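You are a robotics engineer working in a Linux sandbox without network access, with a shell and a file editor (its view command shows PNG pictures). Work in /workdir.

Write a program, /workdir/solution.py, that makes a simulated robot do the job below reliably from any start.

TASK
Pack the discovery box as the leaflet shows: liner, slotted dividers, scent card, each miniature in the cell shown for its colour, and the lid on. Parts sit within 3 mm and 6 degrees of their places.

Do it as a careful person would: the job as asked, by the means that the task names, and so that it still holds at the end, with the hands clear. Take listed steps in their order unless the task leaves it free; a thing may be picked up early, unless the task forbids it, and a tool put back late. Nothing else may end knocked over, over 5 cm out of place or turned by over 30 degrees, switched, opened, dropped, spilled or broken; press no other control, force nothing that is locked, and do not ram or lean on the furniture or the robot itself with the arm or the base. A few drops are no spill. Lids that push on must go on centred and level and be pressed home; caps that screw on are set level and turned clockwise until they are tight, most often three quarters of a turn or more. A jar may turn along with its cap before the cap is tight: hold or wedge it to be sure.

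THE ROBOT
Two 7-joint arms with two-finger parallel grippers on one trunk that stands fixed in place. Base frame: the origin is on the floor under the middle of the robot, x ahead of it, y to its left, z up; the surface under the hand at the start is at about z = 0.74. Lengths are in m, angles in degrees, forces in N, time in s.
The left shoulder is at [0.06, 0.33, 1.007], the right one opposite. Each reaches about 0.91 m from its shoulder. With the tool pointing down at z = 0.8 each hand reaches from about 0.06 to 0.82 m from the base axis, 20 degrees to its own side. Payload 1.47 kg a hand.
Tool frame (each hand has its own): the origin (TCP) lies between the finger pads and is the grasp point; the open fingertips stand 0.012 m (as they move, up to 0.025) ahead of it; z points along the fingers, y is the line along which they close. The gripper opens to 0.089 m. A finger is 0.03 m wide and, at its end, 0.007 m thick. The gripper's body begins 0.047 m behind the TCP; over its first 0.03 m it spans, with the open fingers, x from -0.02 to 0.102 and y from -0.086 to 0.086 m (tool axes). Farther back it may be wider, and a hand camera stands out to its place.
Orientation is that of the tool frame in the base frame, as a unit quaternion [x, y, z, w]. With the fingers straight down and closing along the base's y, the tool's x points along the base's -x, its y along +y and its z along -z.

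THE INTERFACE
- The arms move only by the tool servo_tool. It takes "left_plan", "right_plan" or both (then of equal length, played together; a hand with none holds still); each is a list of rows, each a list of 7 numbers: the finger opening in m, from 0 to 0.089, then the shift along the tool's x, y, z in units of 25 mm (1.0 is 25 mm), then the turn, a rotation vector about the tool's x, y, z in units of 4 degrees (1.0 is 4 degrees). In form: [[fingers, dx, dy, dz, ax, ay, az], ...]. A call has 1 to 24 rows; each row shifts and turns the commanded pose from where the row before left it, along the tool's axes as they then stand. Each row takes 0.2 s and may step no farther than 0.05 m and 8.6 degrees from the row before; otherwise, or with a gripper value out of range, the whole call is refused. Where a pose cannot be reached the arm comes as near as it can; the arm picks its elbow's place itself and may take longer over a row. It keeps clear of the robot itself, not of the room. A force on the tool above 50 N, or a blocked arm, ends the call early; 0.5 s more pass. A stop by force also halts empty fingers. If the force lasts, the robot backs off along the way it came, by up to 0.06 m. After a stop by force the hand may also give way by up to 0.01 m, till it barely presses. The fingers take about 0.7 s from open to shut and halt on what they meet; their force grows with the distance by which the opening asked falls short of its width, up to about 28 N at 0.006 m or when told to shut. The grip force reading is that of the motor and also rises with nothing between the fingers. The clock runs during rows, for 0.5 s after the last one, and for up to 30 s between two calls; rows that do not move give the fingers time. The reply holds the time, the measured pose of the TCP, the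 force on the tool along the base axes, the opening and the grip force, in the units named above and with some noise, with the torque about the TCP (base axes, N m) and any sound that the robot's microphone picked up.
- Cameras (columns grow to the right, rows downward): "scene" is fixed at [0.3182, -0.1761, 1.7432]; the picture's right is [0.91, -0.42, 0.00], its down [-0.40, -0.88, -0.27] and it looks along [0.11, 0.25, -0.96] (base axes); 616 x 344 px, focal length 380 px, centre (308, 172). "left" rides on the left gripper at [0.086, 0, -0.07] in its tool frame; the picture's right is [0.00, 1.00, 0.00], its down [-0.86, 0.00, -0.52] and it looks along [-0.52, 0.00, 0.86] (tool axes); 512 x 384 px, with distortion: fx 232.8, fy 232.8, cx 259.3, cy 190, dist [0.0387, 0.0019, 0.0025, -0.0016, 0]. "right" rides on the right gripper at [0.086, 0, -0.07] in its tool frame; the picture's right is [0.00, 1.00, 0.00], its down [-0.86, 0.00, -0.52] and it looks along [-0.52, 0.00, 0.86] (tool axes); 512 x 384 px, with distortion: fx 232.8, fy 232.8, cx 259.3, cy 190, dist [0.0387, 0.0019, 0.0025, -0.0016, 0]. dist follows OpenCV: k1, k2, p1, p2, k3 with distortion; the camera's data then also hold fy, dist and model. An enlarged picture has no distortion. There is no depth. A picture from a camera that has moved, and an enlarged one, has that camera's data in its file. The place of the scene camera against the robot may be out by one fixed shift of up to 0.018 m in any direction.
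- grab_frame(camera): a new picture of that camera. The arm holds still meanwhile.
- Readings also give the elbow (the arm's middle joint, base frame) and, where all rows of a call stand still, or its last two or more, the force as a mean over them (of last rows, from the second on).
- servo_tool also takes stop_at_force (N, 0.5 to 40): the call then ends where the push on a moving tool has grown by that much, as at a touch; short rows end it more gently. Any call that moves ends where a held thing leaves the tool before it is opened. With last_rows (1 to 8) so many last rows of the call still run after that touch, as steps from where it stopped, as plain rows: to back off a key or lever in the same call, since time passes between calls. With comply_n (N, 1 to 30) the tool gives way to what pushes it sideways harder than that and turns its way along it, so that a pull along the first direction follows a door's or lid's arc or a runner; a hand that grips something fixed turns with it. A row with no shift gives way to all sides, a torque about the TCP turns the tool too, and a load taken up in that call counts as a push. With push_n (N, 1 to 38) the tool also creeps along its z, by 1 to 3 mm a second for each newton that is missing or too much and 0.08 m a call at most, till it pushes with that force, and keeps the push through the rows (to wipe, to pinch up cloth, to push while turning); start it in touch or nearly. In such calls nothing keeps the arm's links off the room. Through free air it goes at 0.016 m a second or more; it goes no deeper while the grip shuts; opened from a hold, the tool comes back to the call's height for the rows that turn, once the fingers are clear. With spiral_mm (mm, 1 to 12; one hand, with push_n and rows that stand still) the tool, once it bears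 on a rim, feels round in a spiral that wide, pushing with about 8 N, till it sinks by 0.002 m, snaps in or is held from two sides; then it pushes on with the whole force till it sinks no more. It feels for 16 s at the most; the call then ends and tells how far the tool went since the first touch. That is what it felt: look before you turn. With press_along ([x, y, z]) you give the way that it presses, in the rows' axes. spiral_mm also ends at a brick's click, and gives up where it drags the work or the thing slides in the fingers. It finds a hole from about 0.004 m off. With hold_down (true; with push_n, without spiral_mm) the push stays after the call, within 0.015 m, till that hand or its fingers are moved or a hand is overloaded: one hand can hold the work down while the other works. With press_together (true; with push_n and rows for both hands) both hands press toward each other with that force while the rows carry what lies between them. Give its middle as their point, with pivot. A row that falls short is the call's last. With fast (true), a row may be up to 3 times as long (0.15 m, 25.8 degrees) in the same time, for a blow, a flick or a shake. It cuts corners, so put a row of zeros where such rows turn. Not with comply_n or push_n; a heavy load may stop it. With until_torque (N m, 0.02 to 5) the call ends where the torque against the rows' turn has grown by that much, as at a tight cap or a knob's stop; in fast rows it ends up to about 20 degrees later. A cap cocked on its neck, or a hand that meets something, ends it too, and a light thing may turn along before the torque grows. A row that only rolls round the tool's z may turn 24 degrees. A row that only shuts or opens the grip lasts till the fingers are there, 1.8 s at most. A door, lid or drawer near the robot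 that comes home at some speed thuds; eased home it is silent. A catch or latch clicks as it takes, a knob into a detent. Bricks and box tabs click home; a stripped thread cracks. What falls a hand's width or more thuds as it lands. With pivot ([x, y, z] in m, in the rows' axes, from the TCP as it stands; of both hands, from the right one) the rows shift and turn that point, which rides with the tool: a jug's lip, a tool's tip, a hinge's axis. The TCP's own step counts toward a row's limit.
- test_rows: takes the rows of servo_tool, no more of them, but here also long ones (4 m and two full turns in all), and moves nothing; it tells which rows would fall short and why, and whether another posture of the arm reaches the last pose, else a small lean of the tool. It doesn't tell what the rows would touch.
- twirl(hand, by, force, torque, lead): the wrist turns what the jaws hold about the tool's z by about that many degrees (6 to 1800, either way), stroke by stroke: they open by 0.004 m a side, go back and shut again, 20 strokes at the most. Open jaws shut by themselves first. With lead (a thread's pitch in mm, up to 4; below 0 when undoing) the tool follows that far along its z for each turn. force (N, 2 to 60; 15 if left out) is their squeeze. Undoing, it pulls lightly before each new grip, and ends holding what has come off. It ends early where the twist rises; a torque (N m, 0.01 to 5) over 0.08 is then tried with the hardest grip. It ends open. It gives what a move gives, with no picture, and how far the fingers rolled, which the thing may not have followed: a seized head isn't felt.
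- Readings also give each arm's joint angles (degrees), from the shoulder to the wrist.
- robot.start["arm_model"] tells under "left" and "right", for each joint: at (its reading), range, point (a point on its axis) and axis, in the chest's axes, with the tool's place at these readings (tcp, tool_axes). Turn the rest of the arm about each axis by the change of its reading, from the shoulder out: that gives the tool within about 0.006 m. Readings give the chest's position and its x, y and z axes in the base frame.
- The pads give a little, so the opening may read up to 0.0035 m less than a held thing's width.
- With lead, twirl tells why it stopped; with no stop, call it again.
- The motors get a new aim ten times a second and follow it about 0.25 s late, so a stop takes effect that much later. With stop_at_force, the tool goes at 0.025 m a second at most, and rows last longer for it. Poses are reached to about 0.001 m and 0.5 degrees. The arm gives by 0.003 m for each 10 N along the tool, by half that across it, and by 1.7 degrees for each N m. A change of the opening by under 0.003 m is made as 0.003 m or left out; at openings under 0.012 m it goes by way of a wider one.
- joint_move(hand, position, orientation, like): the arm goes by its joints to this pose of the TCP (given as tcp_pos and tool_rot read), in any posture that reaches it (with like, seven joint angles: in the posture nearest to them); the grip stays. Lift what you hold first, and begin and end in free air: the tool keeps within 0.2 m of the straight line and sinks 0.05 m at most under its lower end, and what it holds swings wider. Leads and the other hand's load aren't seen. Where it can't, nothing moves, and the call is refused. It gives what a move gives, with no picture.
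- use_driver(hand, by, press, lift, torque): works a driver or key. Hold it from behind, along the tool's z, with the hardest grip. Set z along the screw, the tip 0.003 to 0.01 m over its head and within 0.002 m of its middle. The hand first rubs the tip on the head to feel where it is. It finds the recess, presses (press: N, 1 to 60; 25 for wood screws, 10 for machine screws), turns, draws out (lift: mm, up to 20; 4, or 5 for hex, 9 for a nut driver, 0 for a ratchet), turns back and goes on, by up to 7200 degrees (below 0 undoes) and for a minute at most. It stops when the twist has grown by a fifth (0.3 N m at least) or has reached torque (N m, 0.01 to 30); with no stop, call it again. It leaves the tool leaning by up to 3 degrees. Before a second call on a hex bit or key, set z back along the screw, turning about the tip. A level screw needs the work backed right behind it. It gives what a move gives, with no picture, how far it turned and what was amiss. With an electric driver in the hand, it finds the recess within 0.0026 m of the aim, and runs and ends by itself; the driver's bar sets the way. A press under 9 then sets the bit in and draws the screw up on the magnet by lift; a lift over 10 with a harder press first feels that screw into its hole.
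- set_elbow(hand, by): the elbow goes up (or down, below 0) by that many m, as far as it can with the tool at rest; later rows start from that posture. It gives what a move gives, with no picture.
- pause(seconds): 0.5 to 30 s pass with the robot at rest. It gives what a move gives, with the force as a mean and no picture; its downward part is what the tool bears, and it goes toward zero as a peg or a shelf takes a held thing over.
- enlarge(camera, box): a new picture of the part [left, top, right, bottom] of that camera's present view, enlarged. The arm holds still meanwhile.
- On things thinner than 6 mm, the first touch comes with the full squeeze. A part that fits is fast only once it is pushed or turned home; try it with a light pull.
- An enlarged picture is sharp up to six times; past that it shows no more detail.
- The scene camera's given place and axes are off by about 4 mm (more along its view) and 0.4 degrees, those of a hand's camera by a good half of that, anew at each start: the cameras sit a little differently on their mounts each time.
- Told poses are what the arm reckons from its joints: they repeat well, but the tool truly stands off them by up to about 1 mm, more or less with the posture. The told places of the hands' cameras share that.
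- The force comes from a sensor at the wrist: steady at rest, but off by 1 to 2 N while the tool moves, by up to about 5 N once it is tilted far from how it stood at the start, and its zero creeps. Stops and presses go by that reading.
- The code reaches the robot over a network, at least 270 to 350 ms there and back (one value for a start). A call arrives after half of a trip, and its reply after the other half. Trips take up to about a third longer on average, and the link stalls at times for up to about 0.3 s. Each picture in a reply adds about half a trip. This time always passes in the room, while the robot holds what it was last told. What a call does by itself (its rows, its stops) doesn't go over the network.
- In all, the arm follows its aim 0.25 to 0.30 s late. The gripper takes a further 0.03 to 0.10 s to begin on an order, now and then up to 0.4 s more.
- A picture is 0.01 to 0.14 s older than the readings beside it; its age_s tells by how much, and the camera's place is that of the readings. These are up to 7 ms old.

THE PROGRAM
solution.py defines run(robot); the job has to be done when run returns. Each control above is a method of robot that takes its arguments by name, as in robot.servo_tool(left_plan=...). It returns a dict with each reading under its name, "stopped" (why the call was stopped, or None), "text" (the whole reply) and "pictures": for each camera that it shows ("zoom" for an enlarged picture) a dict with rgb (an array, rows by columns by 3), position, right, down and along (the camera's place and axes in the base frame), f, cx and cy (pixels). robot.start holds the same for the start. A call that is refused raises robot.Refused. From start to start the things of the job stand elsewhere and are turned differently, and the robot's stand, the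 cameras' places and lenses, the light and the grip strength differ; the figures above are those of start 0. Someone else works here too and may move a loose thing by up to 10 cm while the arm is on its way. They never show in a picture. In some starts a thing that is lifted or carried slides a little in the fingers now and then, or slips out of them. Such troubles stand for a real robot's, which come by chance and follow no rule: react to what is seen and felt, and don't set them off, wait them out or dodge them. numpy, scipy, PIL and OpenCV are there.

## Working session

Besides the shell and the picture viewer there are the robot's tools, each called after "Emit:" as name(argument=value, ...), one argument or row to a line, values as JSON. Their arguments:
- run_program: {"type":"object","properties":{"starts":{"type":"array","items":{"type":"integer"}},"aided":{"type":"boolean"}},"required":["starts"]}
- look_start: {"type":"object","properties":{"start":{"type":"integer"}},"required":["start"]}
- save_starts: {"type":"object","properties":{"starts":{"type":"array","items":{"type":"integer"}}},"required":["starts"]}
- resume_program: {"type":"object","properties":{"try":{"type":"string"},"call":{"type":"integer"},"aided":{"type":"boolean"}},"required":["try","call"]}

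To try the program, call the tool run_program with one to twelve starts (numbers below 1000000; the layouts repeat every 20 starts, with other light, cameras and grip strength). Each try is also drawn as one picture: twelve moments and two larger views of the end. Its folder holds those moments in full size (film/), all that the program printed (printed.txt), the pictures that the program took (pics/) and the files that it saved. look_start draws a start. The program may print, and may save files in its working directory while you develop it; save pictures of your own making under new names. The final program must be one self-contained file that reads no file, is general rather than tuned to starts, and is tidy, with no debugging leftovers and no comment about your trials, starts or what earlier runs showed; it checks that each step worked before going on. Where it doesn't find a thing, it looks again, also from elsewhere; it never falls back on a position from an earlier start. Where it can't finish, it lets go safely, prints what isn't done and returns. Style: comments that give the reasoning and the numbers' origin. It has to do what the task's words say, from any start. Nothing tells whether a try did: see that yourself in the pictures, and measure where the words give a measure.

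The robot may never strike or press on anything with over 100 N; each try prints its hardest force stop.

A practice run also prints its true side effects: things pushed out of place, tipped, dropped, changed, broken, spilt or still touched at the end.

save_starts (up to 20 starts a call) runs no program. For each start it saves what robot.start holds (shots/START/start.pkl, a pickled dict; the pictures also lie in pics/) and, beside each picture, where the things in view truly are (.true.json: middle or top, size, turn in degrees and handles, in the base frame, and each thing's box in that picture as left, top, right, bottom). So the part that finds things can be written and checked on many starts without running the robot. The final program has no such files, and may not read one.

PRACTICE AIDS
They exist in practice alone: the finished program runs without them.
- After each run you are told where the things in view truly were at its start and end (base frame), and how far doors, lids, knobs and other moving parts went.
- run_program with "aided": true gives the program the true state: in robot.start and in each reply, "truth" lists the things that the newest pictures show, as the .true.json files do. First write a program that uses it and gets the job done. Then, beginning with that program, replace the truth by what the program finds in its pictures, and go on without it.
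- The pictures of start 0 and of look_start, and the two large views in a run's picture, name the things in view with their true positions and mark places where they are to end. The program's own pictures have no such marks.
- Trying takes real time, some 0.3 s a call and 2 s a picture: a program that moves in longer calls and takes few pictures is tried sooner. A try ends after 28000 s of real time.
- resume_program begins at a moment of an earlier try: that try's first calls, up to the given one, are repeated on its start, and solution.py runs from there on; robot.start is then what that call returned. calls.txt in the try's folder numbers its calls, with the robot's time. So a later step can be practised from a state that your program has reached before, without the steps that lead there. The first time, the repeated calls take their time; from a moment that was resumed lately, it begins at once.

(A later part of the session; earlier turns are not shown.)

Emit:
run_program(
  starts=[1100,1101,1104,1105,1106,1107,1111,1112,1115,1116,1117,1119],
)

```text
start 1100: the program ran to its end; ended at 1091 s after 413 calls; force stops 0; side effects: none; picture: runs/063_start1100/film.png
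truly, at the start (base frame, m): discovery box middle [0.648, 0.092, 0.757], turned -172.0 degrees; grooved liner middle [0.612, 0.28, 0.76], turned -10.0 degrees; black divider middle [0.363, 0.309, 0.77], turned -104.0 degrees; yellow divider middle [0.421, 0.294, 0.77], turned -104.0 degrees; black divider middle [0.392, 0.302, 0.77], turned -104.0 degrees; yellow divider middle [0.45, 0.287, 0.77], turned -104.0 degrees; scent card middle [0.479, 0.28, 0.773], turned -104.0 degrees; red miniature middle [0.516, 0.017, 0.77], turned 99.0 degrees; orange miniature middle [0.541, -0.157, 0.768], turned -18.0 degrees; yellow miniature middle [0.485, -0.199, 0.768], turned -111.0 degrees; green miniature middle [0.592, -0.338, 0.768], turned 66.0 degrees; teal miniature middle [0.721, -0.145, 0.768], turned 131.0 degrees; blue miniature middle [0.534, -0.074, 0.768], turned -143.0 degrees; purple miniature middle [0.48, -0.317, 0.768], turned -172.0 degrees; pink miniature middle [0.531, 0.112, 0.77], turned 87.0 degrees; white miniature middle [0.431, -0.247, 0.768], turned 133.0 degrees
truly, at the end (base frame, m): discovery box middle [0.649, 0.091, 0.757], turned -172.0 degrees; grooved liner middle [0.65, 0.091, 0.766], turned 7.0 degrees; black divider middle [0.648, 0.104, 0.764], turned -172.0 degrees; yellow divider middle [0.667, 0.09, 0.763], turned 97.0 degrees; black divider middle [0.652, 0.072, 0.764], turned -173.0 degrees; yellow divider middle [0.634, 0.086, 0.764], turned 97.0 degrees; scent card middle [0.644, 0.143, 0.775], turned -172.0 degrees; red miniature middle [0.614, 0.116, 0.775], turned 7.0 degrees; orange miniature middle [0.646, 0.12, 0.774], turned -82.0 degrees; yellow miniature middle [0.679, 0.125, 0.773], turned -171.0 degrees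; green miniature middle [0.618, 0.084, 0.775], turned 95.0 degrees; teal miniature middle [0.651, 0.087, 0.774], turned 98.0 degrees; blue miniature middle [0.683, 0.092, 0.773], turned -84.0 degrees; purple miniature middle [0.623, 0.051, 0.775], turned -172.0 degrees; pink miniature middle [0.655, 0.055, 0.774], turned 99.0 degrees; white miniature middle [0.687, 0.06, 0.773], turned -173.0 degrees
The orange miniature is not as it was; looking for it.
The box is packed and closed.

start 1101: the program ran to its end; ended at 1245 s after 469 calls; force stops 0; side effects: none; picture: runs/063_start1101/film.png
truly, at the start (base frame, m): discovery box middle [0.516, 0.072, 0.757], turned 102.0 degrees; grooved liner middle [0.543, 0.333, 0.76], turned 63.0 degrees; black divider middle [0.257, 0.246, 0.77], turned -65.0 degrees; yellow divider middle [0.312, 0.271, 0.77], turned -65.0 degrees; black divider middle [0.284, 0.258, 0.77], turned -65.0 degrees; yellow divider middle [0.339, 0.283, 0.77], turned -65.0 degrees; scent card middle [0.366, 0.296, 0.773], turned -65.0 degrees; red miniature middle [0.562, -0.103, 0.768], turned 89.0 degrees; orange miniature middle [0.504, -0.285, 0.768], turned 114.0 degrees; yellow miniature middle [0.385, 0.058, 0.77], turned 172.0 degrees; green miniature middle [0.673, -0.271, 0.768], turned -170.0 degrees; teal miniature middle [0.451, 0.184, 0.768], turned -36.0 degrees; blue miniature middle [0.275, -0.308, 0.768], turned 76.0 degrees; purple miniature middle [0.563, -0.04, 0.769], turned -28.0 degrees; pink miniature middle [0.47, -0.217, 0.768], turned -32.0 degrees; white miniature middle [0.347, -0.288, 0.768], turned -36.0 degrees
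truly, at the end (base frame, m): discovery box middle [0.517, 0.071, 0.757], turned 101.0 degrees; grooved liner middle [0.517, 0.071, 0.766], turned 101.0 degrees; black divider middle [0.504, 0.068, 0.764], turned -79.0 degrees; yellow divider middle [0.517, 0.088, 0.764], turned 11.0 degrees; black divider middle [0.536, 0.074, 0.764], turned -79.0 degrees; yellow divider middle [0.523, 0.055, 0.764], turned 11.0 degrees; scent card middle [0.466, 0.061, 0.775], turned -79.0 degrees; red miniature middle [0.494, 0.033, 0.774], turned 99.0 degrees; orange miniature middle [0.488, 0.065, 0.774], turned 101.0 degrees; yellow miniature middle [0.481, 0.098, 0.774], turned -170.0 degrees; green miniature middle [0.526, 0.039, 0.774], turned -170.0 degrees; teal miniature middle [0.52, 0.071, 0.774], turned 9.0 degrees; blue miniature middle [0.514, 0.104, 0.774], turned 101.0 degrees; purple miniature middle [0.558, 0.046, 0.774], turned -79.0 degrees; white miniature middle [0.546, 0.111, 0.774], turned 12.0 degrees; ribboned lid middle [0.517, 0.072, 0.801], turned 101.0 degrees
The yellow miniature is not as it was; looking for it.
The purple miniature is not as it was; looking for it.
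The white miniature is not as it was; looking for it.
The box is packed and closed.

start 1104: the program ran to its end; ended at 1147 s after 437 calls; force stops 0; side effects: none; picture: runs/063_start1104/film.png
truly, at the start (base frame, m): discovery box middle [0.539, 0.045, 0.757], turned 169.0 degrees; grooved liner middle [0.651, 0.252, 0.76], turned 175.0 degrees; black divider middle [0.397, 0.238, 0.77], turned -77.0 degrees; yellow divider middle [0.455, 0.252, 0.77], turned -77.0 degrees; black divider middle [0.426, 0.245, 0.77], turned -77.0 degrees; yellow divider middle [0.484, 0.259, 0.77], turned -77.0 degrees; scent card middle [0.514, 0.265, 0.773], turned -77.0 degrees; red miniature middle [0.663, -0.308, 0.768], turned -174.0 degrees; orange miniature middle [0.441, -0.105, 0.769], turned -42.0 degrees; yellow miniature middle [0.37, -0.087, 0.768], turned -114.0 degrees; green miniature middle [0.474, -0.213, 0.768], turned -113.0 degrees; teal miniature middle [0.585, -0.365, 0.768], turned -100.0 degrees; blue miniature middle [0.827, -0.319, 0.768], turned 74.0 degrees; purple miniature middle [0.364, 0.042, 0.768], turned -35.0 degrees; pink miniature middle [0.623, -0.169, 0.768], turned 41.0 degrees; white miniature middle [0.533, -0.19, 0.768], turned -148.0 degrees
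truly, at the end (base frame, m): discovery box middle [0.54, 0.046, 0.757], turned 169.0 degrees; grooved liner middle [0.54, 0.045, 0.766], turned -11.0 degrees; black divider middle [0.543, 0.059, 0.764], turned -11.0 degrees; yellow divider middle [0.556, 0.039, 0.764], turned -101.0 degrees; black divider middle [0.536, 0.026, 0.764], turned -11.0 degrees; yellow divider middle [0.523, 0.045, 0.764], turned -101.0 degrees; orange miniature middle [0.546, 0.075, 0.774], turned -12.0 degrees; yellow miniature middle [0.579, 0.068, 0.774], turned -11.0 degrees; ribboned lid middle [0.54, 0.046, 0.801], turned -11.0 degrees; tube connector middle [0.37, 0.443, 0.746], turned 0.0 degrees; tube connector middle [0.407, 0.465, 0.746], turned 0.0 degrees; tube connector middle [0.444, 0.447, 0.746], turned 0.0 degrees; tube connector middle [0.481, 0.459, 0.746], turned 0.0 degrees; divider rack middle [0.456, 0.252, 0.751], turned -77.0 degrees; marine feed bottle middle [0.575, 0.455, 0.795], turned -90.0 degrees; violet feed bottle middle [0.575, 0.535, 0.795], turned -90.0 degrees
Trouble: the fingers missed the orange miniature.
The box is packed and closed.

start 1105: the program ran to its end; ended at 1055 s after 411 calls; force stops 0; side effects: none; picture: runs/063_start1105/film.png
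truly, at the start (base frame, m): discovery box middle [0.58, 0.019, 0.757], turned 0.0 degrees; grooved liner middle [0.629, 0.227, 0.761], turned 48.0 degrees; black divider middle [0.364, 0.312, 0.77], turned -99.0 degrees; yellow divider middle [0.424, 0.302, 0.77], turned -99.0 degrees; black divider middle [0.394, 0.307, 0.77], turned -99.0 degrees; yellow divider middle [0.453, 0.298, 0.77], turned -99.0 degrees; scent card middle [0.483, 0.293, 0.773], turned -99.0 degrees; red miniature middle [0.643, -0.112, 0.768], turned 61.0 degrees; orange miniature middle [0.575, -0.302, 0.768], turned 151.0 degrees; yellow miniature middle [0.374, 0.0, 0.768], turned 83.0 degrees; green miniature middle [0.708, 0.087, 0.768], turned -135.0 degrees; teal miniature middle [0.509, -0.202, 0.768], turned 170.0 degrees; blue miniature middle [0.567, -0.359, 0.768], turned 44.0 degrees; purple miniature middle [0.503, 0.146, 0.77], turned -46.0 degrees; pink miniature middle [0.388, -0.062, 0.768], turned 5.0 degrees; white miniature middle [0.484, -0.03, 0.77], turned 8.0 degrees
truly, at the end (base frame, m): discovery box middle [0.58, 0.019, 0.757], turned 0.0 degrees; grooved liner middle [0.579, 0.02, 0.766], turned 0.0 degrees; black divider middle [0.579, 0.034, 0.764], turned -180.0 degrees; yellow divider middle [0.596, 0.017, 0.764], turned 90.0 degrees; black divider middle [0.579, 0.001, 0.764], turned 0.0 degrees; yellow divider middle [0.563, 0.017, 0.764], turned 90.0 degrees; scent card middle [0.578, 0.073, 0.775], turned -179.0 degrees; red miniature middle [0.546, 0.051, 0.774], turned 90.0 degrees; orange miniature middle [0.579, 0.051, 0.774], turned -90.0 degrees; yellow miniature middle [0.612, 0.05, 0.774], turned 0.0 degrees; green miniature middle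 [0.546, 0.017, 0.774], turned -90.0 degrees; teal miniature middle [0.579, 0.017, 0.774], turned 180.0 degrees; blue miniature middle [0.612, 0.018, 0.774], turned 90.0 degrees; purple miniature middle [0.547, -0.015, 0.774], turned -1.0 degrees; pink miniature middle [0.58, -0.015, 0.774], turned 1.0 degrees; white miniature middle [0.613, -0.015, 0.774], turned -1.0 degrees
The box is packed and closed.

start 1106: the program ran to its end; ended at 1085 s after 425 calls; force stops 0; side effects: none; picture: runs/063_start1106/film.png
truly, at the start (base frame, m): discovery box middle [0.594, 0.088, 0.757], turned 90.0 degrees; grooved liner middle [0.636, 0.358, 0.76], turned -3.0 degrees; black divider middle [0.394, 0.328, 0.77], turned -81.0 degrees; yellow divider middle [0.454, 0.338, 0.77], turned -81.0 degrees; black divider middle [0.424, 0.333, 0.77], turned -81.0 degrees; yellow divider middle [0.483, 0.342, 0.77], turned -81.0 degrees; scent card middle [0.513, 0.347, 0.773], turned -81.0 degrees; red miniature middle [0.677, -0.201, 0.768], turned -3.0 degrees; orange miniature middle [0.769, -0.263, 0.768], turned -139.0 degrees; yellow miniature middle [0.654, -0.07, 0.768], turned 9.0 degrees; green miniature middle [0.601, -0.106, 0.768], turned -23.0 degrees; teal miniature middle [0.885, -0.141, 0.768], turned -30.0 degrees; blue miniature middle [0.406, 0.095, 0.768], turned -27.0 degrees; purple miniature middle [0.585, -0.263, 0.768], turned 150.0 degrees; pink miniature middle [0.414, 0.188, 0.768], turned 159.0 degrees; white miniature middle [0.42, 0.01, 0.768], turned -176.0 degrees
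truly, at the end (base frame, m): discovery box middle [0.595, 0.087, 0.757], turned 90.0 degrees; grooved liner middle [0.595, 0.086, 0.766], turned 90.0 degrees; black divider middle [0.581, 0.086, 0.764], turned -90.0 degrees; blue miniature middle [0.597, 0.119, 0.774], turned -90.0 degrees; pink miniature middle [0.631, 0.085, 0.774], turned 179.0 degrees; ribboned lid middle [0.595, 0.086, 0.801], turned -90.0 degrees; divider rack middle [0.452, 0.337, 0.751], turned -81.0 degrees; tube connector middle [0.42, 0.543, 0.746], turned 0.0 degrees; tube connector middle [0.457, 0.565, 0.746], turned 0.0 degrees; tube connector middle [0.494, 0.547, 0.746], turned 0.0 degrees; tube connector middle [0.531, 0.559, 0.746], turned 0.0 degrees; marine feed bottle middle [0.625, 0.555, 0.795], turned -90.0 degrees
The box is packed and closed.

start 1107: the program ran to its end; ended at 1139 s after 460 calls; force stops 0; side effects: none; picture: runs/063_start1107/film.png
truly, at the start (base frame, m): discovery box middle [0.411, 0.072, 0.756], turned -112.0 degrees; grooved liner middle [0.579, 0.312, 0.76], turned -75.0 degrees; black divider middle [0.329, 0.281, 0.77], turned -91.0 degrees; yellow divider middle [0.389, 0.279, 0.77], turned -91.0 degrees; black divider middle [0.359, 0.28, 0.77], turned -91.0 degrees; yellow divider middle [0.419, 0.279, 0.77], turned -91.0 degrees; scent card middle [0.449, 0.278, 0.773], turned -91.0 degrees; red miniature middle [0.525, 0.088, 0.77], turned -179.0 degrees; orange miniature middle [0.598, 0.152, 0.77], turned 122.0 degrees; yellow miniature middle [0.688, 0.167, 0.768], turned -38.0 degrees; green miniature middle [0.747, -0.194, 0.768], turned 79.0 degrees; teal miniature middle [0.426, -0.275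, 0.768], turned -50.0 degrees; blue miniature middle [0.392, -0.21, 0.768], turned -149.0 degrees; purple miniature middle [0.541, 0.166, 0.77], turned -24.0 degrees; pink miniature middle [0.628, -0.014, 0.769], turned 21.0 degrees; white miniature middle [0.696, 0.09, 0.768], turned 6.0 degrees
truly, at the end (base frame, m): discovery box middle [0.411, 0.071, 0.756], turned -112.0 degrees; grooved liner middle [0.41, 0.071, 0.765], turned -112.0 degrees; black divider middle [0.422, 0.066, 0.763], turned -112.0 degrees; yellow divider middle [0.401, 0.056, 0.763], turned -22.0 degrees; black divider middle [0.392, 0.078, 0.763], turned -112.0 degrees; yellow divider middle [0.413, 0.087, 0.763], turned -21.0 degrees; scent card middle [0.458, 0.051, 0.775], turned -111.0 degrees; red miniature middle [0.449, 0.09, 0.774], turned 160.0 degrees; orange miniature middle [0.438, 0.06, 0.774], turned 157.0 degrees; yellow miniature middle [0.425, 0.028, 0.773], turned -112.0 degrees; green miniature middle [0.419, 0.103, 0.773], turned 68.0 degrees; teal miniature middle [0.407, 0.071, 0.773], turned -22.0 degrees; purple miniature middle [0.389, 0.115, 0.773], turned -20.0 degrees; pink miniature middle [0.377, 0.084, 0.773], turned 69.0 degrees; white miniature middle [0.364, 0.054, 0.772], turned -21.0 degrees; ribboned lid middle [0.41, 0.071, 0.8], turned 69.0 degrees
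The pink miniature is not as it was; looking for it.
The box is packed and closed.

start 1111: the program ran to its end; ended at 1075 s after 413 calls; force stops 0; side effects: none; picture: runs/063_start1111/film.png
truly, at the start (base frame, m): discovery box middle [0.386, -0.079, 0.757], turned 76.0 degrees; grooved liner middle [0.507, 0.123, 0.76], turned 178.0 degrees; black divider middle [0.257, 0.112, 0.77], turned -69.0 degrees; yellow divider middle [0.312, 0.134, 0.77], turned -69.0 degrees; black divider middle [0.284, 0.123, 0.77], turned -69.0 degrees; yellow divider middle [0.34, 0.145, 0.77], turned -69.0 degrees; scent card middle [0.368, 0.156, 0.773], turned -69.0 degrees; red miniature middle [0.376, -0.523, 0.768], turned 24.0 degrees; orange miniature middle [0.575, -0.304, 0.768], turned -168.0 degrees; yellow miniature middle [0.445, -0.406, 0.768], turned 2.0 degrees; green miniature middle [0.287, -0.218, 0.768], turned -111.0 degrees; teal miniature middle [0.226, -0.168, 0.768], turned 21.0 degrees; blue miniature middle [0.51, -0.256, 0.768], turned -106.0 degrees; purple miniature middle [0.271, -0.277, 0.768], turned -164.0 degrees; pink miniature middle [0.577, -0.38, 0.768], turned 15.0 degrees; white miniature middle [0.383, -0.26, 0.768], turned 133.0 degrees
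truly, at the end (base frame, m): discovery box middle [0.387, -0.079, 0.757], turned 76.0 degrees; grooved liner middle [0.387, -0.079, 0.766], turned 76.0 degrees; black divider middle [0.374, -0.075, 0.764], turned -104.0 degrees; yellow divider middle [0.395, -0.064, 0.764], turned -15.0 degrees; black divider middle [0.406, -0.084, 0.764], turned -105.0 degrees; yellow divider middle [0.386, -0.096, 0.764], turned -15.0 degrees; scent card middle [0.336, -0.066, 0.775], turned -105.0 degrees; orange miniature middle [0.359, -0.071, 0.774], turned -104.0 degrees; yellow miniature middle [0.367, -0.04, 0.774], turned -14.0 degrees; green miniature middle [0.382, -0.111, 0.774], turned -105.0 degrees; blue miniature middle [0.398, -0.048, 0.774], turned -15.0 degrees; pink miniature middle [0.422, -0.089, 0.774], turned 165.0 degrees; white miniature middle [0.431, -0.056, 0.774], turned 165.0 degrees; ribboned lid middle [0.387, -0.079, 0.801], turned -104.0 degrees; violet feed bottle middle [0.475, 0.435, 0.795], turned -90.0 degrees; marine feed bottle middle [0.475, 0.355, 0.795], turned -90.0 degrees
The white miniature is not as it was; looking for it.
The box is packed and closed.

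start 1112: the program ran to its end; ended at 1537 s after 550 calls; force stops 0; side effects: none; picture: runs/063_start1112/film.png
truly, at the start (base frame, m): discovery box middle [0.631, 0.295, 0.755], turned -56.0 degrees; grooved liner middle [0.383, 0.04, 0.761], turned 117.0 degrees; black divider middle [0.375, 0.32, 0.77], turned -112.0 degrees; yellow divider middle [0.431, 0.297, 0.77], turned -112.0 degrees; black divider middle [0.403, 0.309, 0.77], turned -112.0 degrees; yellow divider middle [0.459, 0.286, 0.77], turned -112.0 degrees; scent card middle [0.487, 0.275, 0.773], turned -112.0 degrees; red miniature middle [0.413, -0.334, 0.768], turned 95.0 degrees; orange miniature middle [0.681, -0.127, 0.768], turned -3.0 degrees; yellow miniature middle [0.581, -0.219, 0.768], turned 70.0 degrees; green miniature middle [0.773, -0.186, 0.768], turned 41.0 degrees; teal miniature middle [0.433, -0.274, 0.768], turned -92.0 degrees; blue miniature middle [0.586, -0.157, 0.768], turned -68.0 degrees; purple miniature middle [0.684, -0.026, 0.768], turned 130.0 degrees; pink miniature middle [0.689, -0.338, 0.768], turned -45.0 degrees; white miniature middle [0.633, -0.26, 0.768], turned 0.0 degrees
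truly, at the end (base frame, m): discovery box middle [0.635, 0.293, 0.755], turned -56.0 degrees; grooved liner middle [0.634, 0.294, 0.764], turned 124.0 degrees; black divider middle [0.623, 0.286, 0.762], turned -56.0 degrees; yellow divider middle [0.627, 0.309, 0.762], turned -146.0 degrees; black divider middle [0.65, 0.304, 0.762], turned 124.0 degrees; yellow divider middle [0.646, 0.281, 0.762], turned -146.0 degrees; scent card middle [0.591, 0.263, 0.773], turned 124.0 degrees; red miniature middle [0.628, 0.248, 0.772], turned -146.0 degrees; orange miniature middle [0.609, 0.275, 0.772], turned 34.0 degrees; blue miniature middle [0.619, 0.322, 0.772], turned 34.0 degrees; ribboned lid middle [0.635, 0.294, 0.799], turned -56.0 degrees; divider rack middle [0.431, 0.297, 0.751], turned -112.0 degrees; tube connector middle [0.444, 0.497, 0.746], turned 0.0 degrees; tube connector middle [0.481, 0.509, 0.746], turned 0.0 degrees; marine feed bottle middle [0.575, 0.505, 0.795], turned -90.0 degrees; violet feed bottle middle [0.575, 0.585, 0.795], turned -90.0 degrees
The yellow miniature is not as it was; looking for it.
Trouble: the fingers missed the blue miniature.
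The box is packed and closed.

start 1115: the program ran to its end; ended at 1563 s after 627 calls; force stops 0; side effects: none; picture: runs/063_start1115/film.png
truly, at the start (base frame, m): discovery box middle [0.534, -0.142, 0.757], turned 158.0 degrees; grooved liner middle [0.692, 0.238, 0.76], turned 95.0 degrees; black divider middle [0.369, 0.231, 0.77], turned -96.0 degrees; yellow divider middle [0.429, 0.225, 0.77], turned -96.0 degrees; black divider middle [0.399, 0.228, 0.77], turned -96.0 degrees; yellow divider middle [0.459, 0.221, 0.77], turned -96.0 degrees; scent card middle [0.488, 0.218, 0.773], turned -96.0 degrees; red miniature middle [0.485, 0.035, 0.77], turned 132.0 degrees; orange miniature middle [0.567, -0.474, 0.768], turned 99.0 degrees; yellow miniature middle [0.574, -0.292, 0.768], turned 63.0 degrees; green miniature middle [0.543, -0.409, 0.768], turned 82.0 degrees; teal miniature middle [0.332, -0.06, 0.768], turned 117.0 degrees; blue miniature middle [0.356, -0.134, 0.768], turned -27.0 degrees; purple miniature middle [0.468, -0.321, 0.768], turned 76.0 degrees; pink miniature middle [0.385, 0.087, 0.768], turned 169.0 degrees; white miniature middle [0.744, -0.352, 0.768], turned 144.0 degrees
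truly, at the end (base frame, m): discovery box middle [0.535, -0.142, 0.757], turned 159.0 degrees; yellow divider middle [0.549, -0.15, 0.764], turned -111.0 degrees; yellow divider middle [0.519, -0.138, 0.764], turned -111.0 degrees; scent card middle [0.553, -0.092, 0.775], turned -21.0 degrees; red miniature middle [0.515, -0.101, 0.774], turned 158.0 degrees; teal miniature middle [0.535, -0.144, 0.774], turned 69.0 degrees; pink miniature middle [0.522, -0.175, 0.774], turned 69.0 degrees; ribboned lid middle [0.537, -0.141, 0.801], turned 159.0 degrees; tube connector middle [0.32, 0.393, 0.746], turned 0.0 degrees; tube connector middle [0.357, 0.415, 0.746], turned 0.0 degrees; tube connector middle [0.394, 0.397, 0.746], turned 0.0 degrees; tube connector middle [0.431, 0.409, 0.746], turned 0.0 degrees; marine feed bottle middle [0.525, 0.405, 0.795], turned -90.0 degrees; violet feed bottle middle [0.525, 0.485, 0.795], turned -90.0 degrees; divider rack middle [0.425, 0.225, 0.751], turned -97.0 degrees; dosing pump middle [0.518, 0.65, 0.778], turned -90.0 degrees
Trouble: the liner does not sit in the fingers as it should.
Trouble: the first yellow divider slipped out of the fingers.
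Trouble: the fingers missed the yellow miniature.
Trouble: the white miniature does not sit in the fingers as it should.
The box is packed and closed.

start 1116: the program ran to its end; ended at 1026 s after 395 calls; force stops 0; side effects: none; picture: runs/063_start1116/film.png
truly, at the start (base frame, m): discovery box middle [0.494, -0.008, 0.757], turned 112.0 degrees; grooved liner middle [0.653, 0.211, 0.76], turned -174.0 degrees; black divider middle [0.44, 0.189, 0.77], turned -85.0 degrees; yellow divider middle [0.5, 0.194, 0.77], turned -85.0 degrees; black divider middle [0.47, 0.192, 0.77], turned -85.0 degrees; yellow divider middle [0.53, 0.197, 0.77], turned -85.0 degrees; scent card middle [0.56, 0.2, 0.773], turned -85.0 degrees; red miniature middle [0.606, -0.293, 0.768], turned 67.0 degrees; orange miniature middle [0.701, -0.356, 0.768], turned 1.0 degrees; yellow miniature middle [0.646, 0.085, 0.768], turned 54.0 degrees; green miniature middle [0.568, -0.131, 0.77], turned -8.0 degrees; teal miniature middle [0.581, -0.455, 0.768], turned 137.0 degrees; blue miniature middle [0.607, -0.038, 0.77], turned -170.0 degrees; purple miniature middle [0.404, -0.381, 0.768], turned 106.0 degrees; pink miniature middle [0.761, -0.371, 0.768], turned 123.0 degrees; white miniature middle [0.545, -0.317, 0.768], turned 97.0 degrees
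truly, at the end (base frame, m): discovery box middle [0.495, -0.009, 0.757], turned 112.0 degrees; grooved liner middle [0.495, -0.009, 0.766], turned -68.0 degrees; black divider middle [0.508, -0.004, 0.764], turned -68.0 degrees; yellow divider middle [0.499, -0.026, 0.764], turned 22.0 degrees; black divider middle [0.477, -0.016, 0.763], turned -68.0 degrees; yellow divider middle [0.487, 0.005, 0.764], turned 22.0 degrees; scent card middle [0.543, 0.01, 0.776], turned -68.0 degrees; red miniature middle [0.511, 0.032, 0.774], turned 112.0 degrees; orange miniature middle [0.524, 0.002, 0.774], turned 22.0 degrees; yellow miniature middle [0.535, -0.029, 0.775], turned 112.0 degrees; green miniature middle [0.481, 0.02, 0.773], turned 22.0 degrees; teal miniature middle [0.493, -0.01, 0.774], turned -158.0 degrees; blue miniature middle [0.505, -0.04, 0.774], turned -159.0 degrees; purple miniature middle [0.45, 0.009, 0.773], turned 113.0 degrees; pink miniature middle [0.462, -0.022, 0.773], turned 111.0 degrees; white miniature middle [0.473, -0.053, 0.773], turned 113.0 degrees
The box is packed and closed.

start 1117: the program ran to its end; ended at 1071 s after 417 calls; force stops 0; side effects: none; picture: runs/063_start1117/film.png
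truly, at the start (base frame, m): discovery box middle [0.522, 0.139, 0.757], turned 9.0 degrees; grooved liner middle [0.593, 0.313, 0.76], turned 173.0 degrees; black divider middle [0.378, 0.328, 0.77], turned -86.0 degrees; yellow divider middle [0.438, 0.331, 0.77], turned -86.0 degrees; black divider middle [0.408, 0.329, 0.77], turned -86.0 degrees; yellow divider middle [0.467, 0.333, 0.77], turned -86.0 degrees; scent card middle [0.497, 0.335, 0.773], turned -86.0 degrees; red miniature middle [0.627, -0.197, 0.768], turned 153.0 degrees; orange miniature middle [0.701, 0.14, 0.768], turned -78.0 degrees; yellow miniature middle [0.365, 0.171, 0.768], turned -40.0 degrees; green miniature middle [0.594, -0.037, 0.77], turned -74.0 degrees; teal miniature middle [0.586, -0.325, 0.768], turned 91.0 degrees; blue miniature middle [0.415, -0.261, 0.768], turned 77.0 degrees; purple miniature middle [0.406, -0.316, 0.768], turned 103.0 degrees; pink miniature middle [0.674, -0.063, 0.768], turned -3.0 degrees; white miniature middle [0.531, -0.305, 0.768], turned -130.0 degrees
truly, at the end (base frame, m): discovery box middle [0.522, 0.14, 0.757], turned 10.0 degrees; grooved liner middle [0.522, 0.141, 0.766], turned 10.0 degrees; black divider middle [0.52, 0.154, 0.764], turned 10.0 degrees; yellow divider middle [0.539, 0.141, 0.764], turned -80.0 degrees; black divider middle [0.526, 0.122, 0.764], turned 10.0 degrees; yellow divider middle [0.506, 0.135, 0.764], turned -80.0 degrees; scent card middle [0.512, 0.192, 0.775], turned 11.0 degrees; red miniature middle [0.485, 0.164, 0.774], turned -170.0 degrees; orange miniature middle [0.518, 0.17, 0.774], turned -80.0 degrees; yellow miniature middle [0.55, 0.176, 0.774], turned -79.0 degrees; green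 miniature middle [0.491, 0.133, 0.774], turned 10.0 degrees; teal miniature middle [0.523, 0.139, 0.774], turned 100.0 degrees; blue miniature middle [0.556, 0.143, 0.774], turned 101.0 degrees; purple miniature middle [0.497, 0.1, 0.774], turned 100.0 degrees; pink miniature middle [0.528, 0.105, 0.774], turned 12.0 degrees; white miniature middle [0.561, 0.111, 0.774], turned -79.0 degrees
Trouble: the fingers missed the red miniature.
The box is packed and closed.

start 1119: the program ran to its end; ended at 1096 s after 436 calls; force stops 0; side effects: none; picture: runs/063_start1119/film.png
truly, at the start (base frame, m): discovery box middle [0.377, 0.122, 0.757], turned 130.0 degrees; grooved liner middle [0.605, 0.323, 0.76], turned 132.0 degrees; black divider middle [0.338, 0.302, 0.77], turned -78.0 degrees; yellow divider middle [0.397, 0.315, 0.77], turned -78.0 degrees; black divider middle [0.368, 0.309, 0.77], turned -78.0 degrees; yellow divider middle [0.426, 0.321, 0.77], turned -78.0 degrees; scent card middle [0.456, 0.328, 0.773], turned -78.0 degrees; red miniature middle [0.346, -0.099, 0.768], turned 48.0 degrees; orange miniature middle [0.569, -0.107, 0.768], turned 34.0 degrees; yellow miniature middle [0.45, -0.136, 0.768], turned -24.0 degrees; green miniature middle [0.648, -0.053, 0.768], turned 41.0 degrees; teal miniature middle [0.509, -0.131, 0.768], turned -66.0 degrees; blue miniature middle [0.717, -0.275, 0.768], turned 139.0 degrees; purple miniature middle [0.581, 0.13, 0.77], turned 13.0 degrees; pink miniature middle [0.557, -0.208, 0.768], turned -106.0 degrees; white miniature middle [0.539, 0.068, 0.77], turned 173.0 degrees
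truly, at the end (base frame, m): discovery box middle [0.378, 0.122, 0.756], turned 130.0 degrees; grooved liner middle [0.378, 0.121, 0.765], turned -50.0 degrees; black divider middle [0.388, 0.129, 0.764], turned -50.0 degrees; yellow divider middle [0.386, 0.106, 0.764], turned 40.0 degrees; black divider middle [0.363, 0.108, 0.763], turned -50.0 degrees; yellow divider middle [0.365, 0.131, 0.763], turned 40.0 degrees; scent card middle [0.417, 0.154, 0.775], turned -50.0 degrees; red miniature middle [0.38, 0.166, 0.773], turned 130.0 degrees; orange miniature middle [0.4, 0.14, 0.774], turned 40.0 degrees; yellow miniature middle [0.422, 0.115, 0.774], turned -49.0 degrees; green miniature middle [0.354, 0.144, 0.773], turned 42.0 degrees; teal miniature middle [0.375, 0.119, 0.773], turned -49.0 degrees; blue miniature middle [0.396, 0.094, 0.774], turned 130.0 degrees; purple miniature middle [0.329, 0.122, 0.773], turned -50.0 degrees; pink miniature middle [0.35, 0.098, 0.773], turned -51.0 degrees; white miniature middle [0.371, 0.072, 0.773], turned 132.0 degrees
Trouble: the green miniature slipped out of the fingers.
The box is packed and closed.
```

```bash
cd /workdir; cat mt.py | head -20; python3 - <<'E'
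import cv2,glob,numpy as np
ims=[]
for d in sorted(glob.glob('runs/063_*')):
    im=cv2.imread(d+'/film.png'); c=im[620:980,0:640].copy(); cv2.putText(c,d[-4:],(5,25),0,0.9,(0,0,255),2); ims.append(c)
cv2.imwrite('v/a.png',cv2.resize(np.vstack([np.hstack(ims[i:i+3]) for i in range(0,12,3)]),None,fx=0.8,fy=0.8,interpolation=cv2.INTER_AREA))
E
for d in runs/063_*; do echo $d $(grep "Lid m" $d/log.txt | tail -1 | cut -c1-140); done
```

```text
import sys,cv2,numpy as np
# mt.py out ncols [rot] files...
out=sys.argv[1]; n=int(sys.argv[2]); fs=sys.argv[3:]; rot=False; sc=1
if fs[0]=='rot': rot=True; fs=fs[1:]
if fs[0].startswith('x'): sc=float(fs[0][1:]); fs=fs[1:]
ims=[cv2.imread(f) for f in fs]
if rot: ims=[i[::-1,::-1].copy() for i in ims]
if sc!=1: ims=[cv2.resize(i,None,fx=sc,fy=sc,interpolation=cv2.INTER_AREA if sc<1 else cv2.INTER_CUBIC) for i in ims]
for i,f in zip(ims,fs): cv2.putText(i,f.split('/')[-1][:-4],(3,12),0,0.45,(0,255,255),1)
h=max(i.shape[0] for i in ims); w=max(i.shape[1] for i in ims)
ims=[cv2.copyMakeBorder(i,0,h-i.shape[0],0,w-i.shape[1],0) for i in ims]
while len(ims)%n: ims.append(np.zeros_like(ims[0]))
cv2.imwrite(out,np.vstack([np.hstack(ims[i:i+n]) for i in range(0,len(ims),n)]))
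runs/063_start1100 fit084 Lid m=1.00 n=258 [649.9 89.8 772.3 yaw -172.6 tilt 1.5] d=[-0.22, -0.25, -1.04, -0.06, -0.34, 0.0]
runs/063_start1101 fit106 Lid m=1.00 n=258 [516.1 71.7 772.2 yaw 100.6 tilt 0.2] d=[1.82, 2.03, -0.41, 0.14, 0.32, -0.22]
runs/063_start1104 fit092 Lid m=1.00 n=256 [540.0 46.4 772.6 yaw 168.7 tilt 0.1] d=[-0.56, -1.04, -1.21, -0.05, -0.02, -0.15]
runs/063_start1105 fit084 Lid m=0.90 n=258 [580.1 21.0 773.1 yaw -0.2 tilt 0.1] d=[0.87, 1.57, 0.49, 0.01, 0.05, -0.15]
runs/063_start1106 fit089 Lid m=1.00 n=258 [595.1 85.0 772.7 yaw 90.4 tilt 0.2] d=[-0.47, -0.11, -1.16, 0.18, 0.01, -0.04]
runs/063_start1107 fit111 Lid m=0.99 n=258 [409.3 70.8 771.5 yaw 68.4 tilt 1.0] d=[-0.21, 0.96, -0.93, -0.29, 0.2, 0.36]
runs/063_start1111 fit086 Lid m=1.00 n=256 [387.3 -78.3 772.4 yaw -103.9 tilt 0.1] d=[-0.04, -0.42, -1.01, 0.09, 0.21, 0.36]
runs/063_start1112 fit108 Lid m=1.00 n=258 [635.5 294.6 770.4 yaw -55.8 tilt 0.1] d=[0.44, 0.79, -0.51, -0.05, -0.07, -0.04]
runs/063_start1115 fit172 Lid m=1.00 n=257 [537.0 -140.7 772.6 yaw 159.4 tilt 0.2] d=[-1.01, -1.93, -0.77, -1.08, 0.47, 0.22]
runs/063_start1116 fit092 Lid m=1.00 n=257 [495.7 -8.1 772.4 yaw 111.6 tilt 1.3] d=[1.1, -1.63, -0.4, -0.22, -0.06, -0.12]
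runs/063_start1117 fit089 Lid m=1.00 n=256 [523.8 141.7 772.2 yaw 10.4 tilt 0.1] d=[1.3, 0.81, -1.6, 1.08, -0.23, 0.49]
runs/063_start1119 fit096 Lid m=0.97 n=266 [377.9 121.9 771.4 yaw -49.8 tilt 1.3] d=[-0.94, 1.91, -1.6, 0.01, -0.11, 0.29]
```

View /workdir/v/a.png

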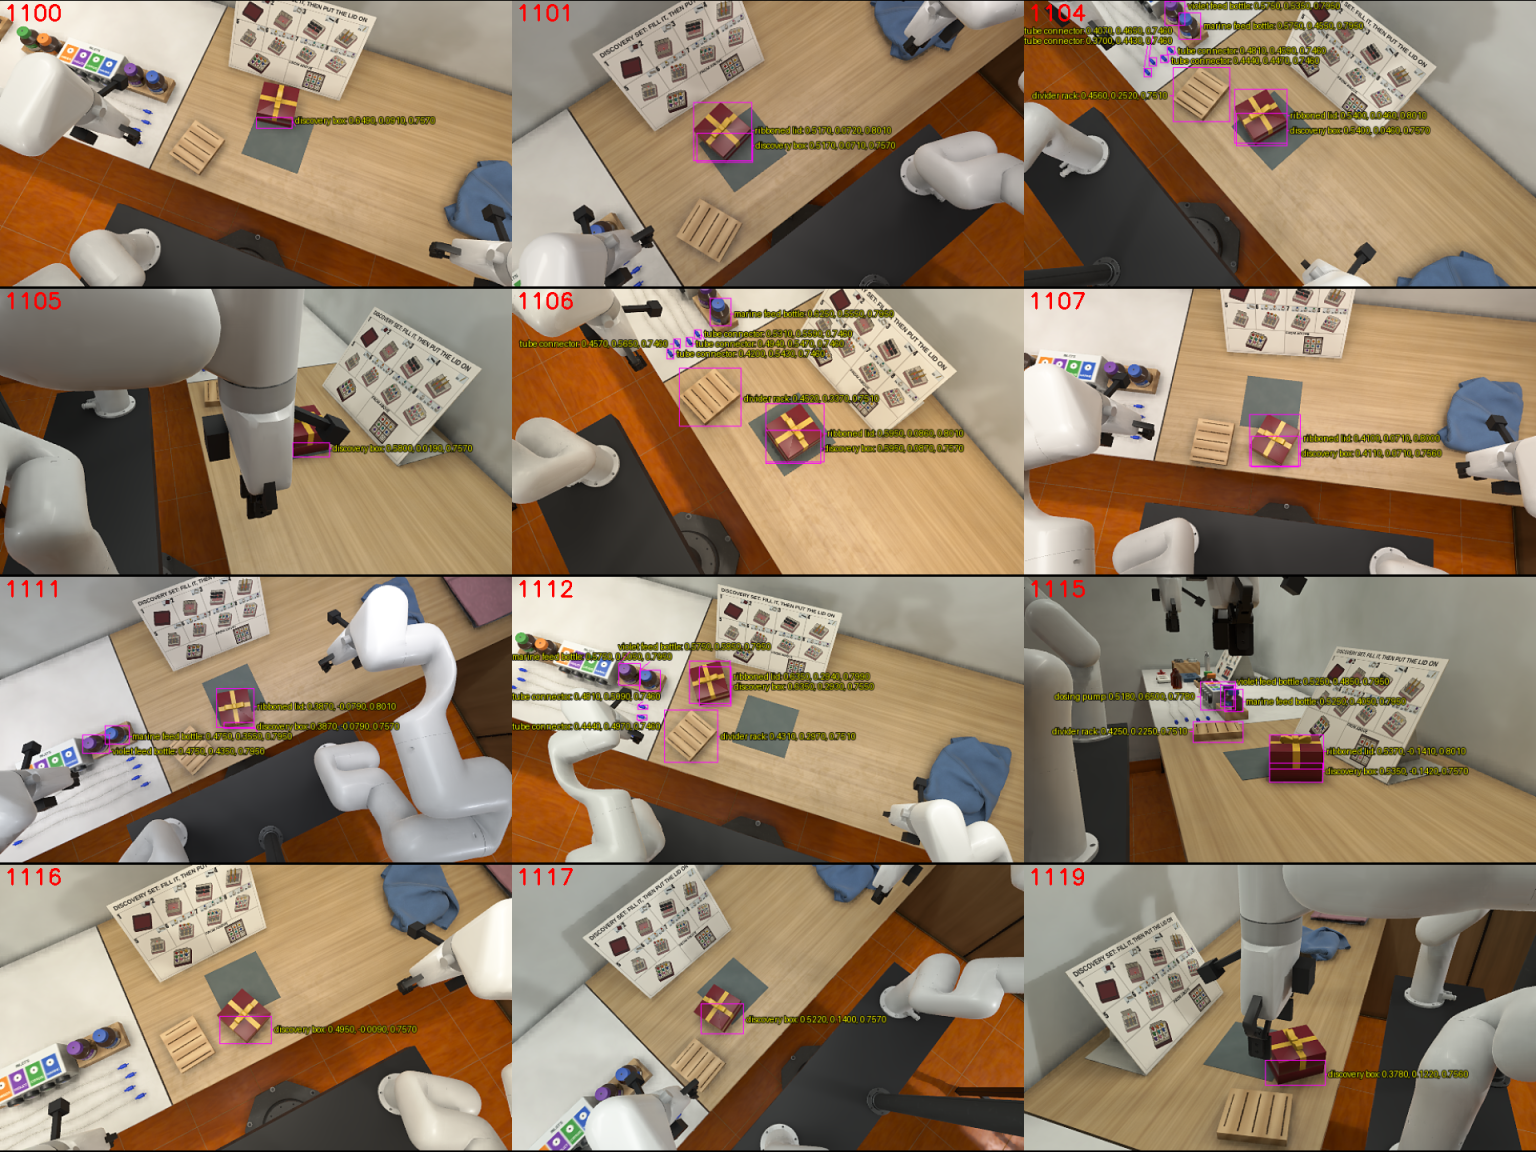

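```bash
cd /workdir && cat build.sh && diff -rq src old/src_063; wc -l src/*.py; ls; cat drop5.py; cat lq.sh
```

```text
#!/bin/bash
cd /workdir
if [ "$1" = final ]; then cat src/[a-z]_*.py > solution.py; else cat src/[a-z]_*.py src/dev_hooks.py $1 > solution.py; fi
python3 -m py_compile solution.py && wc -l solution.py
   125 src/a_geom.py
   482 src/b_shapes.py
   525 src/c_vision.py
   245 src/d_arm.py
   113 src/dev_hooks.py
  1181 src/e_job.py
  2671 total
__pycache__
build.sh
caps.pkl
dev.py
drop.py
drop2.py
drop3.py
drop4.py
drop5.py
e1.py
e2.py
e3.py
e4.py
e5.py
e6.py
e_left.npy
e_right.npy
ed.py
exp.py
exp0.py
exp1.py
exp2.py
exp3.py
exp4.py
exp5.py
expc.py
expd.py
expq.py
expq_base.py
lf.sh
lg.py
lib0.py
linertest.py
linertest2.py
linertest3.py
lq.sh
m1.py
m2.py
m3.py
meas.py
mont.py
mt.py
old
p1.py
p2.py
p3.py
pics
rec.py
runs
shim.py
shots
slide.py
solution.py
src
start0
sv
t1.py
t10.py
t11.py
t12.py
t13.py
t14.py
t15.py
t16.py
t17.py
t18.py
t19.py
t2.py
t20.py
t21.py
t22.py
t23.py
t24.py
t25.py
t26.py
t27.py
t28.py
t29.py
t3.py
t30.py
t31.py
t32.py
t33.py
t4.py
t5.py
t6.py
t7.py
t8.py
t9.py
tb.py
tc.py
td.py
te.py
tf.py
tg.py
th.py
ti.py
tj.py
tk.py
tl.py
tm.py
tn.py
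to.py
tools.py
tp.py
tq.py
tr.py
v
v1.py


# ======================= practice: drop dividers on the rack
_D={'done':set()}
_insert=Packer.insert
def insert(self,arm,seat):
    th=arm.load; rng=_D.setdefault('rng',np.random.default_rng(int(abs(self.box.pose[0,3])*1000)))
    if th.name not in _D['done'] and th.shape.slotted:
        _D['done'].add(th.name)
        side=np.sign(self.rack.pose[:3,1]@arm.pose[:3,1])
        T=pose(apply(self.rack.pose,(rng.uniform(-8,8),rng.uniform(2,16),rng.uniform(25,70)))-self.rack.pose[:3,3])@arm.aim
        T=T@pose(turn=(side*rng.uniform(-3,20),0,rng.uniform(-5,5)))
        arm.move(raised(arm.aim,25),T); w=arm.gap; arm.load=None
        try: arm.grip(w+20); arm.move(raised(arm.aim,30)); arm.grip(0)
        finally: arm.load=th
        _log(f'DROP {th.name}')
        arm.check_load()
    return _insert(self,arm,seat)
Packer.insert=insert
_pack=Packer.pack
def pack(self,thing,seat):
    if thing.shape is CARD: raise Lost('end of practice')
    return _pack(self,thing,seat)
Packer.pack=pack
_ef=Packer.examine_fallen
def examine_fallen(self,thing,*a):
    r=_ef(self,thing,*a)
    _log('   TRUE',[(t['centre'],t['yaw'],t['tilt']) for t in _TRUTH[0] or [] if t['name'].split()[-2:]==thing.name.split()[-2:]])
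    return r
Packer.examine_fallen=examine_fallen
_sh=Packer.shifts
def shifts(self,d,seat):
    r=list(_sh(self,d,seat)); _log(f'   shifts {len(r)} best {cheapest(r)[0]:.1f} direct {cheapest(self.fallen_plans(d,d.pose,seat))[0]:.1f} in rack {fmt6(inverse(self.rack.pose)@pose(d.middle))[:3]} tilt {tilt_of(d.pose):.0f}'); return r
Packer.shifts=shifts
#!/bin/bash
sed -n "/^${2:-DROP}/,\$p" $1/log.txt | grep "^DROP\|^>>\|TRUE\|shifts\|^shove\|plan \|^unhook\|STOP\|^hand_over" | cut -c1-150 | sed 's/place None.*//; s/ j=.*//; s/tool \[[^]]*tilt/tilt/; s/0\.\([0-9][0-9][0-9]\)/\1/g'
```

```bash
cd /workdir && ./build.sh drop5.py && cat drop4.py
```

```text
2705 solution.py


# ======================= practice: drop things on purpose
def _drop(self,arm,seat,rng,frac=None):
    th=arm.load
    cost,turned=self.best_seat(arm,th.shape,inverse(th.local),seat)
    foot=self.base.pose@turned; goal=raised(foot,TABLE+72-foot[2,3])@inverse(th.local)
    for o in self.arms:
        if o is not arm: self.park(o)
    poses=[]; start=arm.aim; roll=arm.joints[6]
    for g in [raised(T,max(CARRY-T[2,3],0)) for T in (arm.aim,goal)]+[goal@pose(th.shape.peek)]:
        more,roll=arm.path(start,g,roll,30); poses+=more; start=g
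    k=int(rng.integers(3,len(poses))); k0=k; n=len(poses)
    w=arm.gap; arm.load=None
    try:
        if k>20: arm.play(poses[:k-20]); poses=poses[k-20:]; k=20
        rows=[]; before=arm.aim
        for i,T in enumerate(poses[:k+3]):
            st=inverse(before)@T; rows.append([float(v) for v in (0 if i<k else (w+14)/1000,*st[:3,3]/25,*turn_of(st)/4)]); before=T
        arm.reading=arm.robot.servo_tool(**{arm.side+'_plan':rows}); arm.aim=arm.pose; arm.grip(w+14); arm.move(raised(arm.aim,20)); arm.grip(0)
    finally: arm.load=th
    _log(f'DROP {th.name} at {fmt(arm.pose)} k={k0}/{n}')
    arm.check_load()

_D={'done':set()}
def _state(self,name,thing,seat):
    pickle.dump(dict(name=thing.name,seat=seat,call=_CALL[0],last=thing.pose,base=self.base.name,table=(self.table.pose,self.table.shape.extent),bare=self.bare,mounts=[a.mount_error for a in self.arms],things={t.name:(t.pose,getattr(t.carrier,'name',None)) for t in self.things if t.known},start=self.left.robot.start),open(name,'wb'))
_insert=Packer.insert
def insert(self,arm,seat):
    th=arm.load; rng=_D.setdefault('rng',np.random.default_rng(int(abs(self.box.pose[0,3])*1000)))
    if th.name not in _D['done']:
        _D['done'].add(th.name)
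        if rng.random()<ODDS.get(type(th.shape).__name__ if th.shape is not CARD else 'Card',0):
            try: _drop(self,arm,seat,rng)
            finally: _state(self,f'state{_CALL[0]}.pkl',th,seat)
    return _insert(self,arm,seat)
Packer.insert=insert
_pack=Packer.pack
def pack(self,thing,seat):
    if isinstance(thing.shape,Miniature) and 'Miniature' not in ODDS: return
    if thing.shape is CARD:
        try: return _pack(self,thing,seat)
        except Lost as e: print('card given up',e); return
    return _pack(self,thing,seat)
Packer.pack=pack
_cc=Packer.check_cells
Packer.check_cells=lambda self,c:_cc(self,c) if 'Miniature' in ODDS else None
_ef=Packer.examine_fallen
def examine_fallen(self,thing,*a):
    r=_ef(self,thing,*a)
    _log('   TRUE',[(t['centre'],t['yaw'],t['tilt']) for t in _TRUTH[0] or [] if t['name'].split()[-2:]==thing.name.split()[-2:] or (thing.name in('lid','liner') and thing.name in t['name'])])
    return r
Packer.examine_fallen=examine_fallen
ODDS=dict(Card=1)
```

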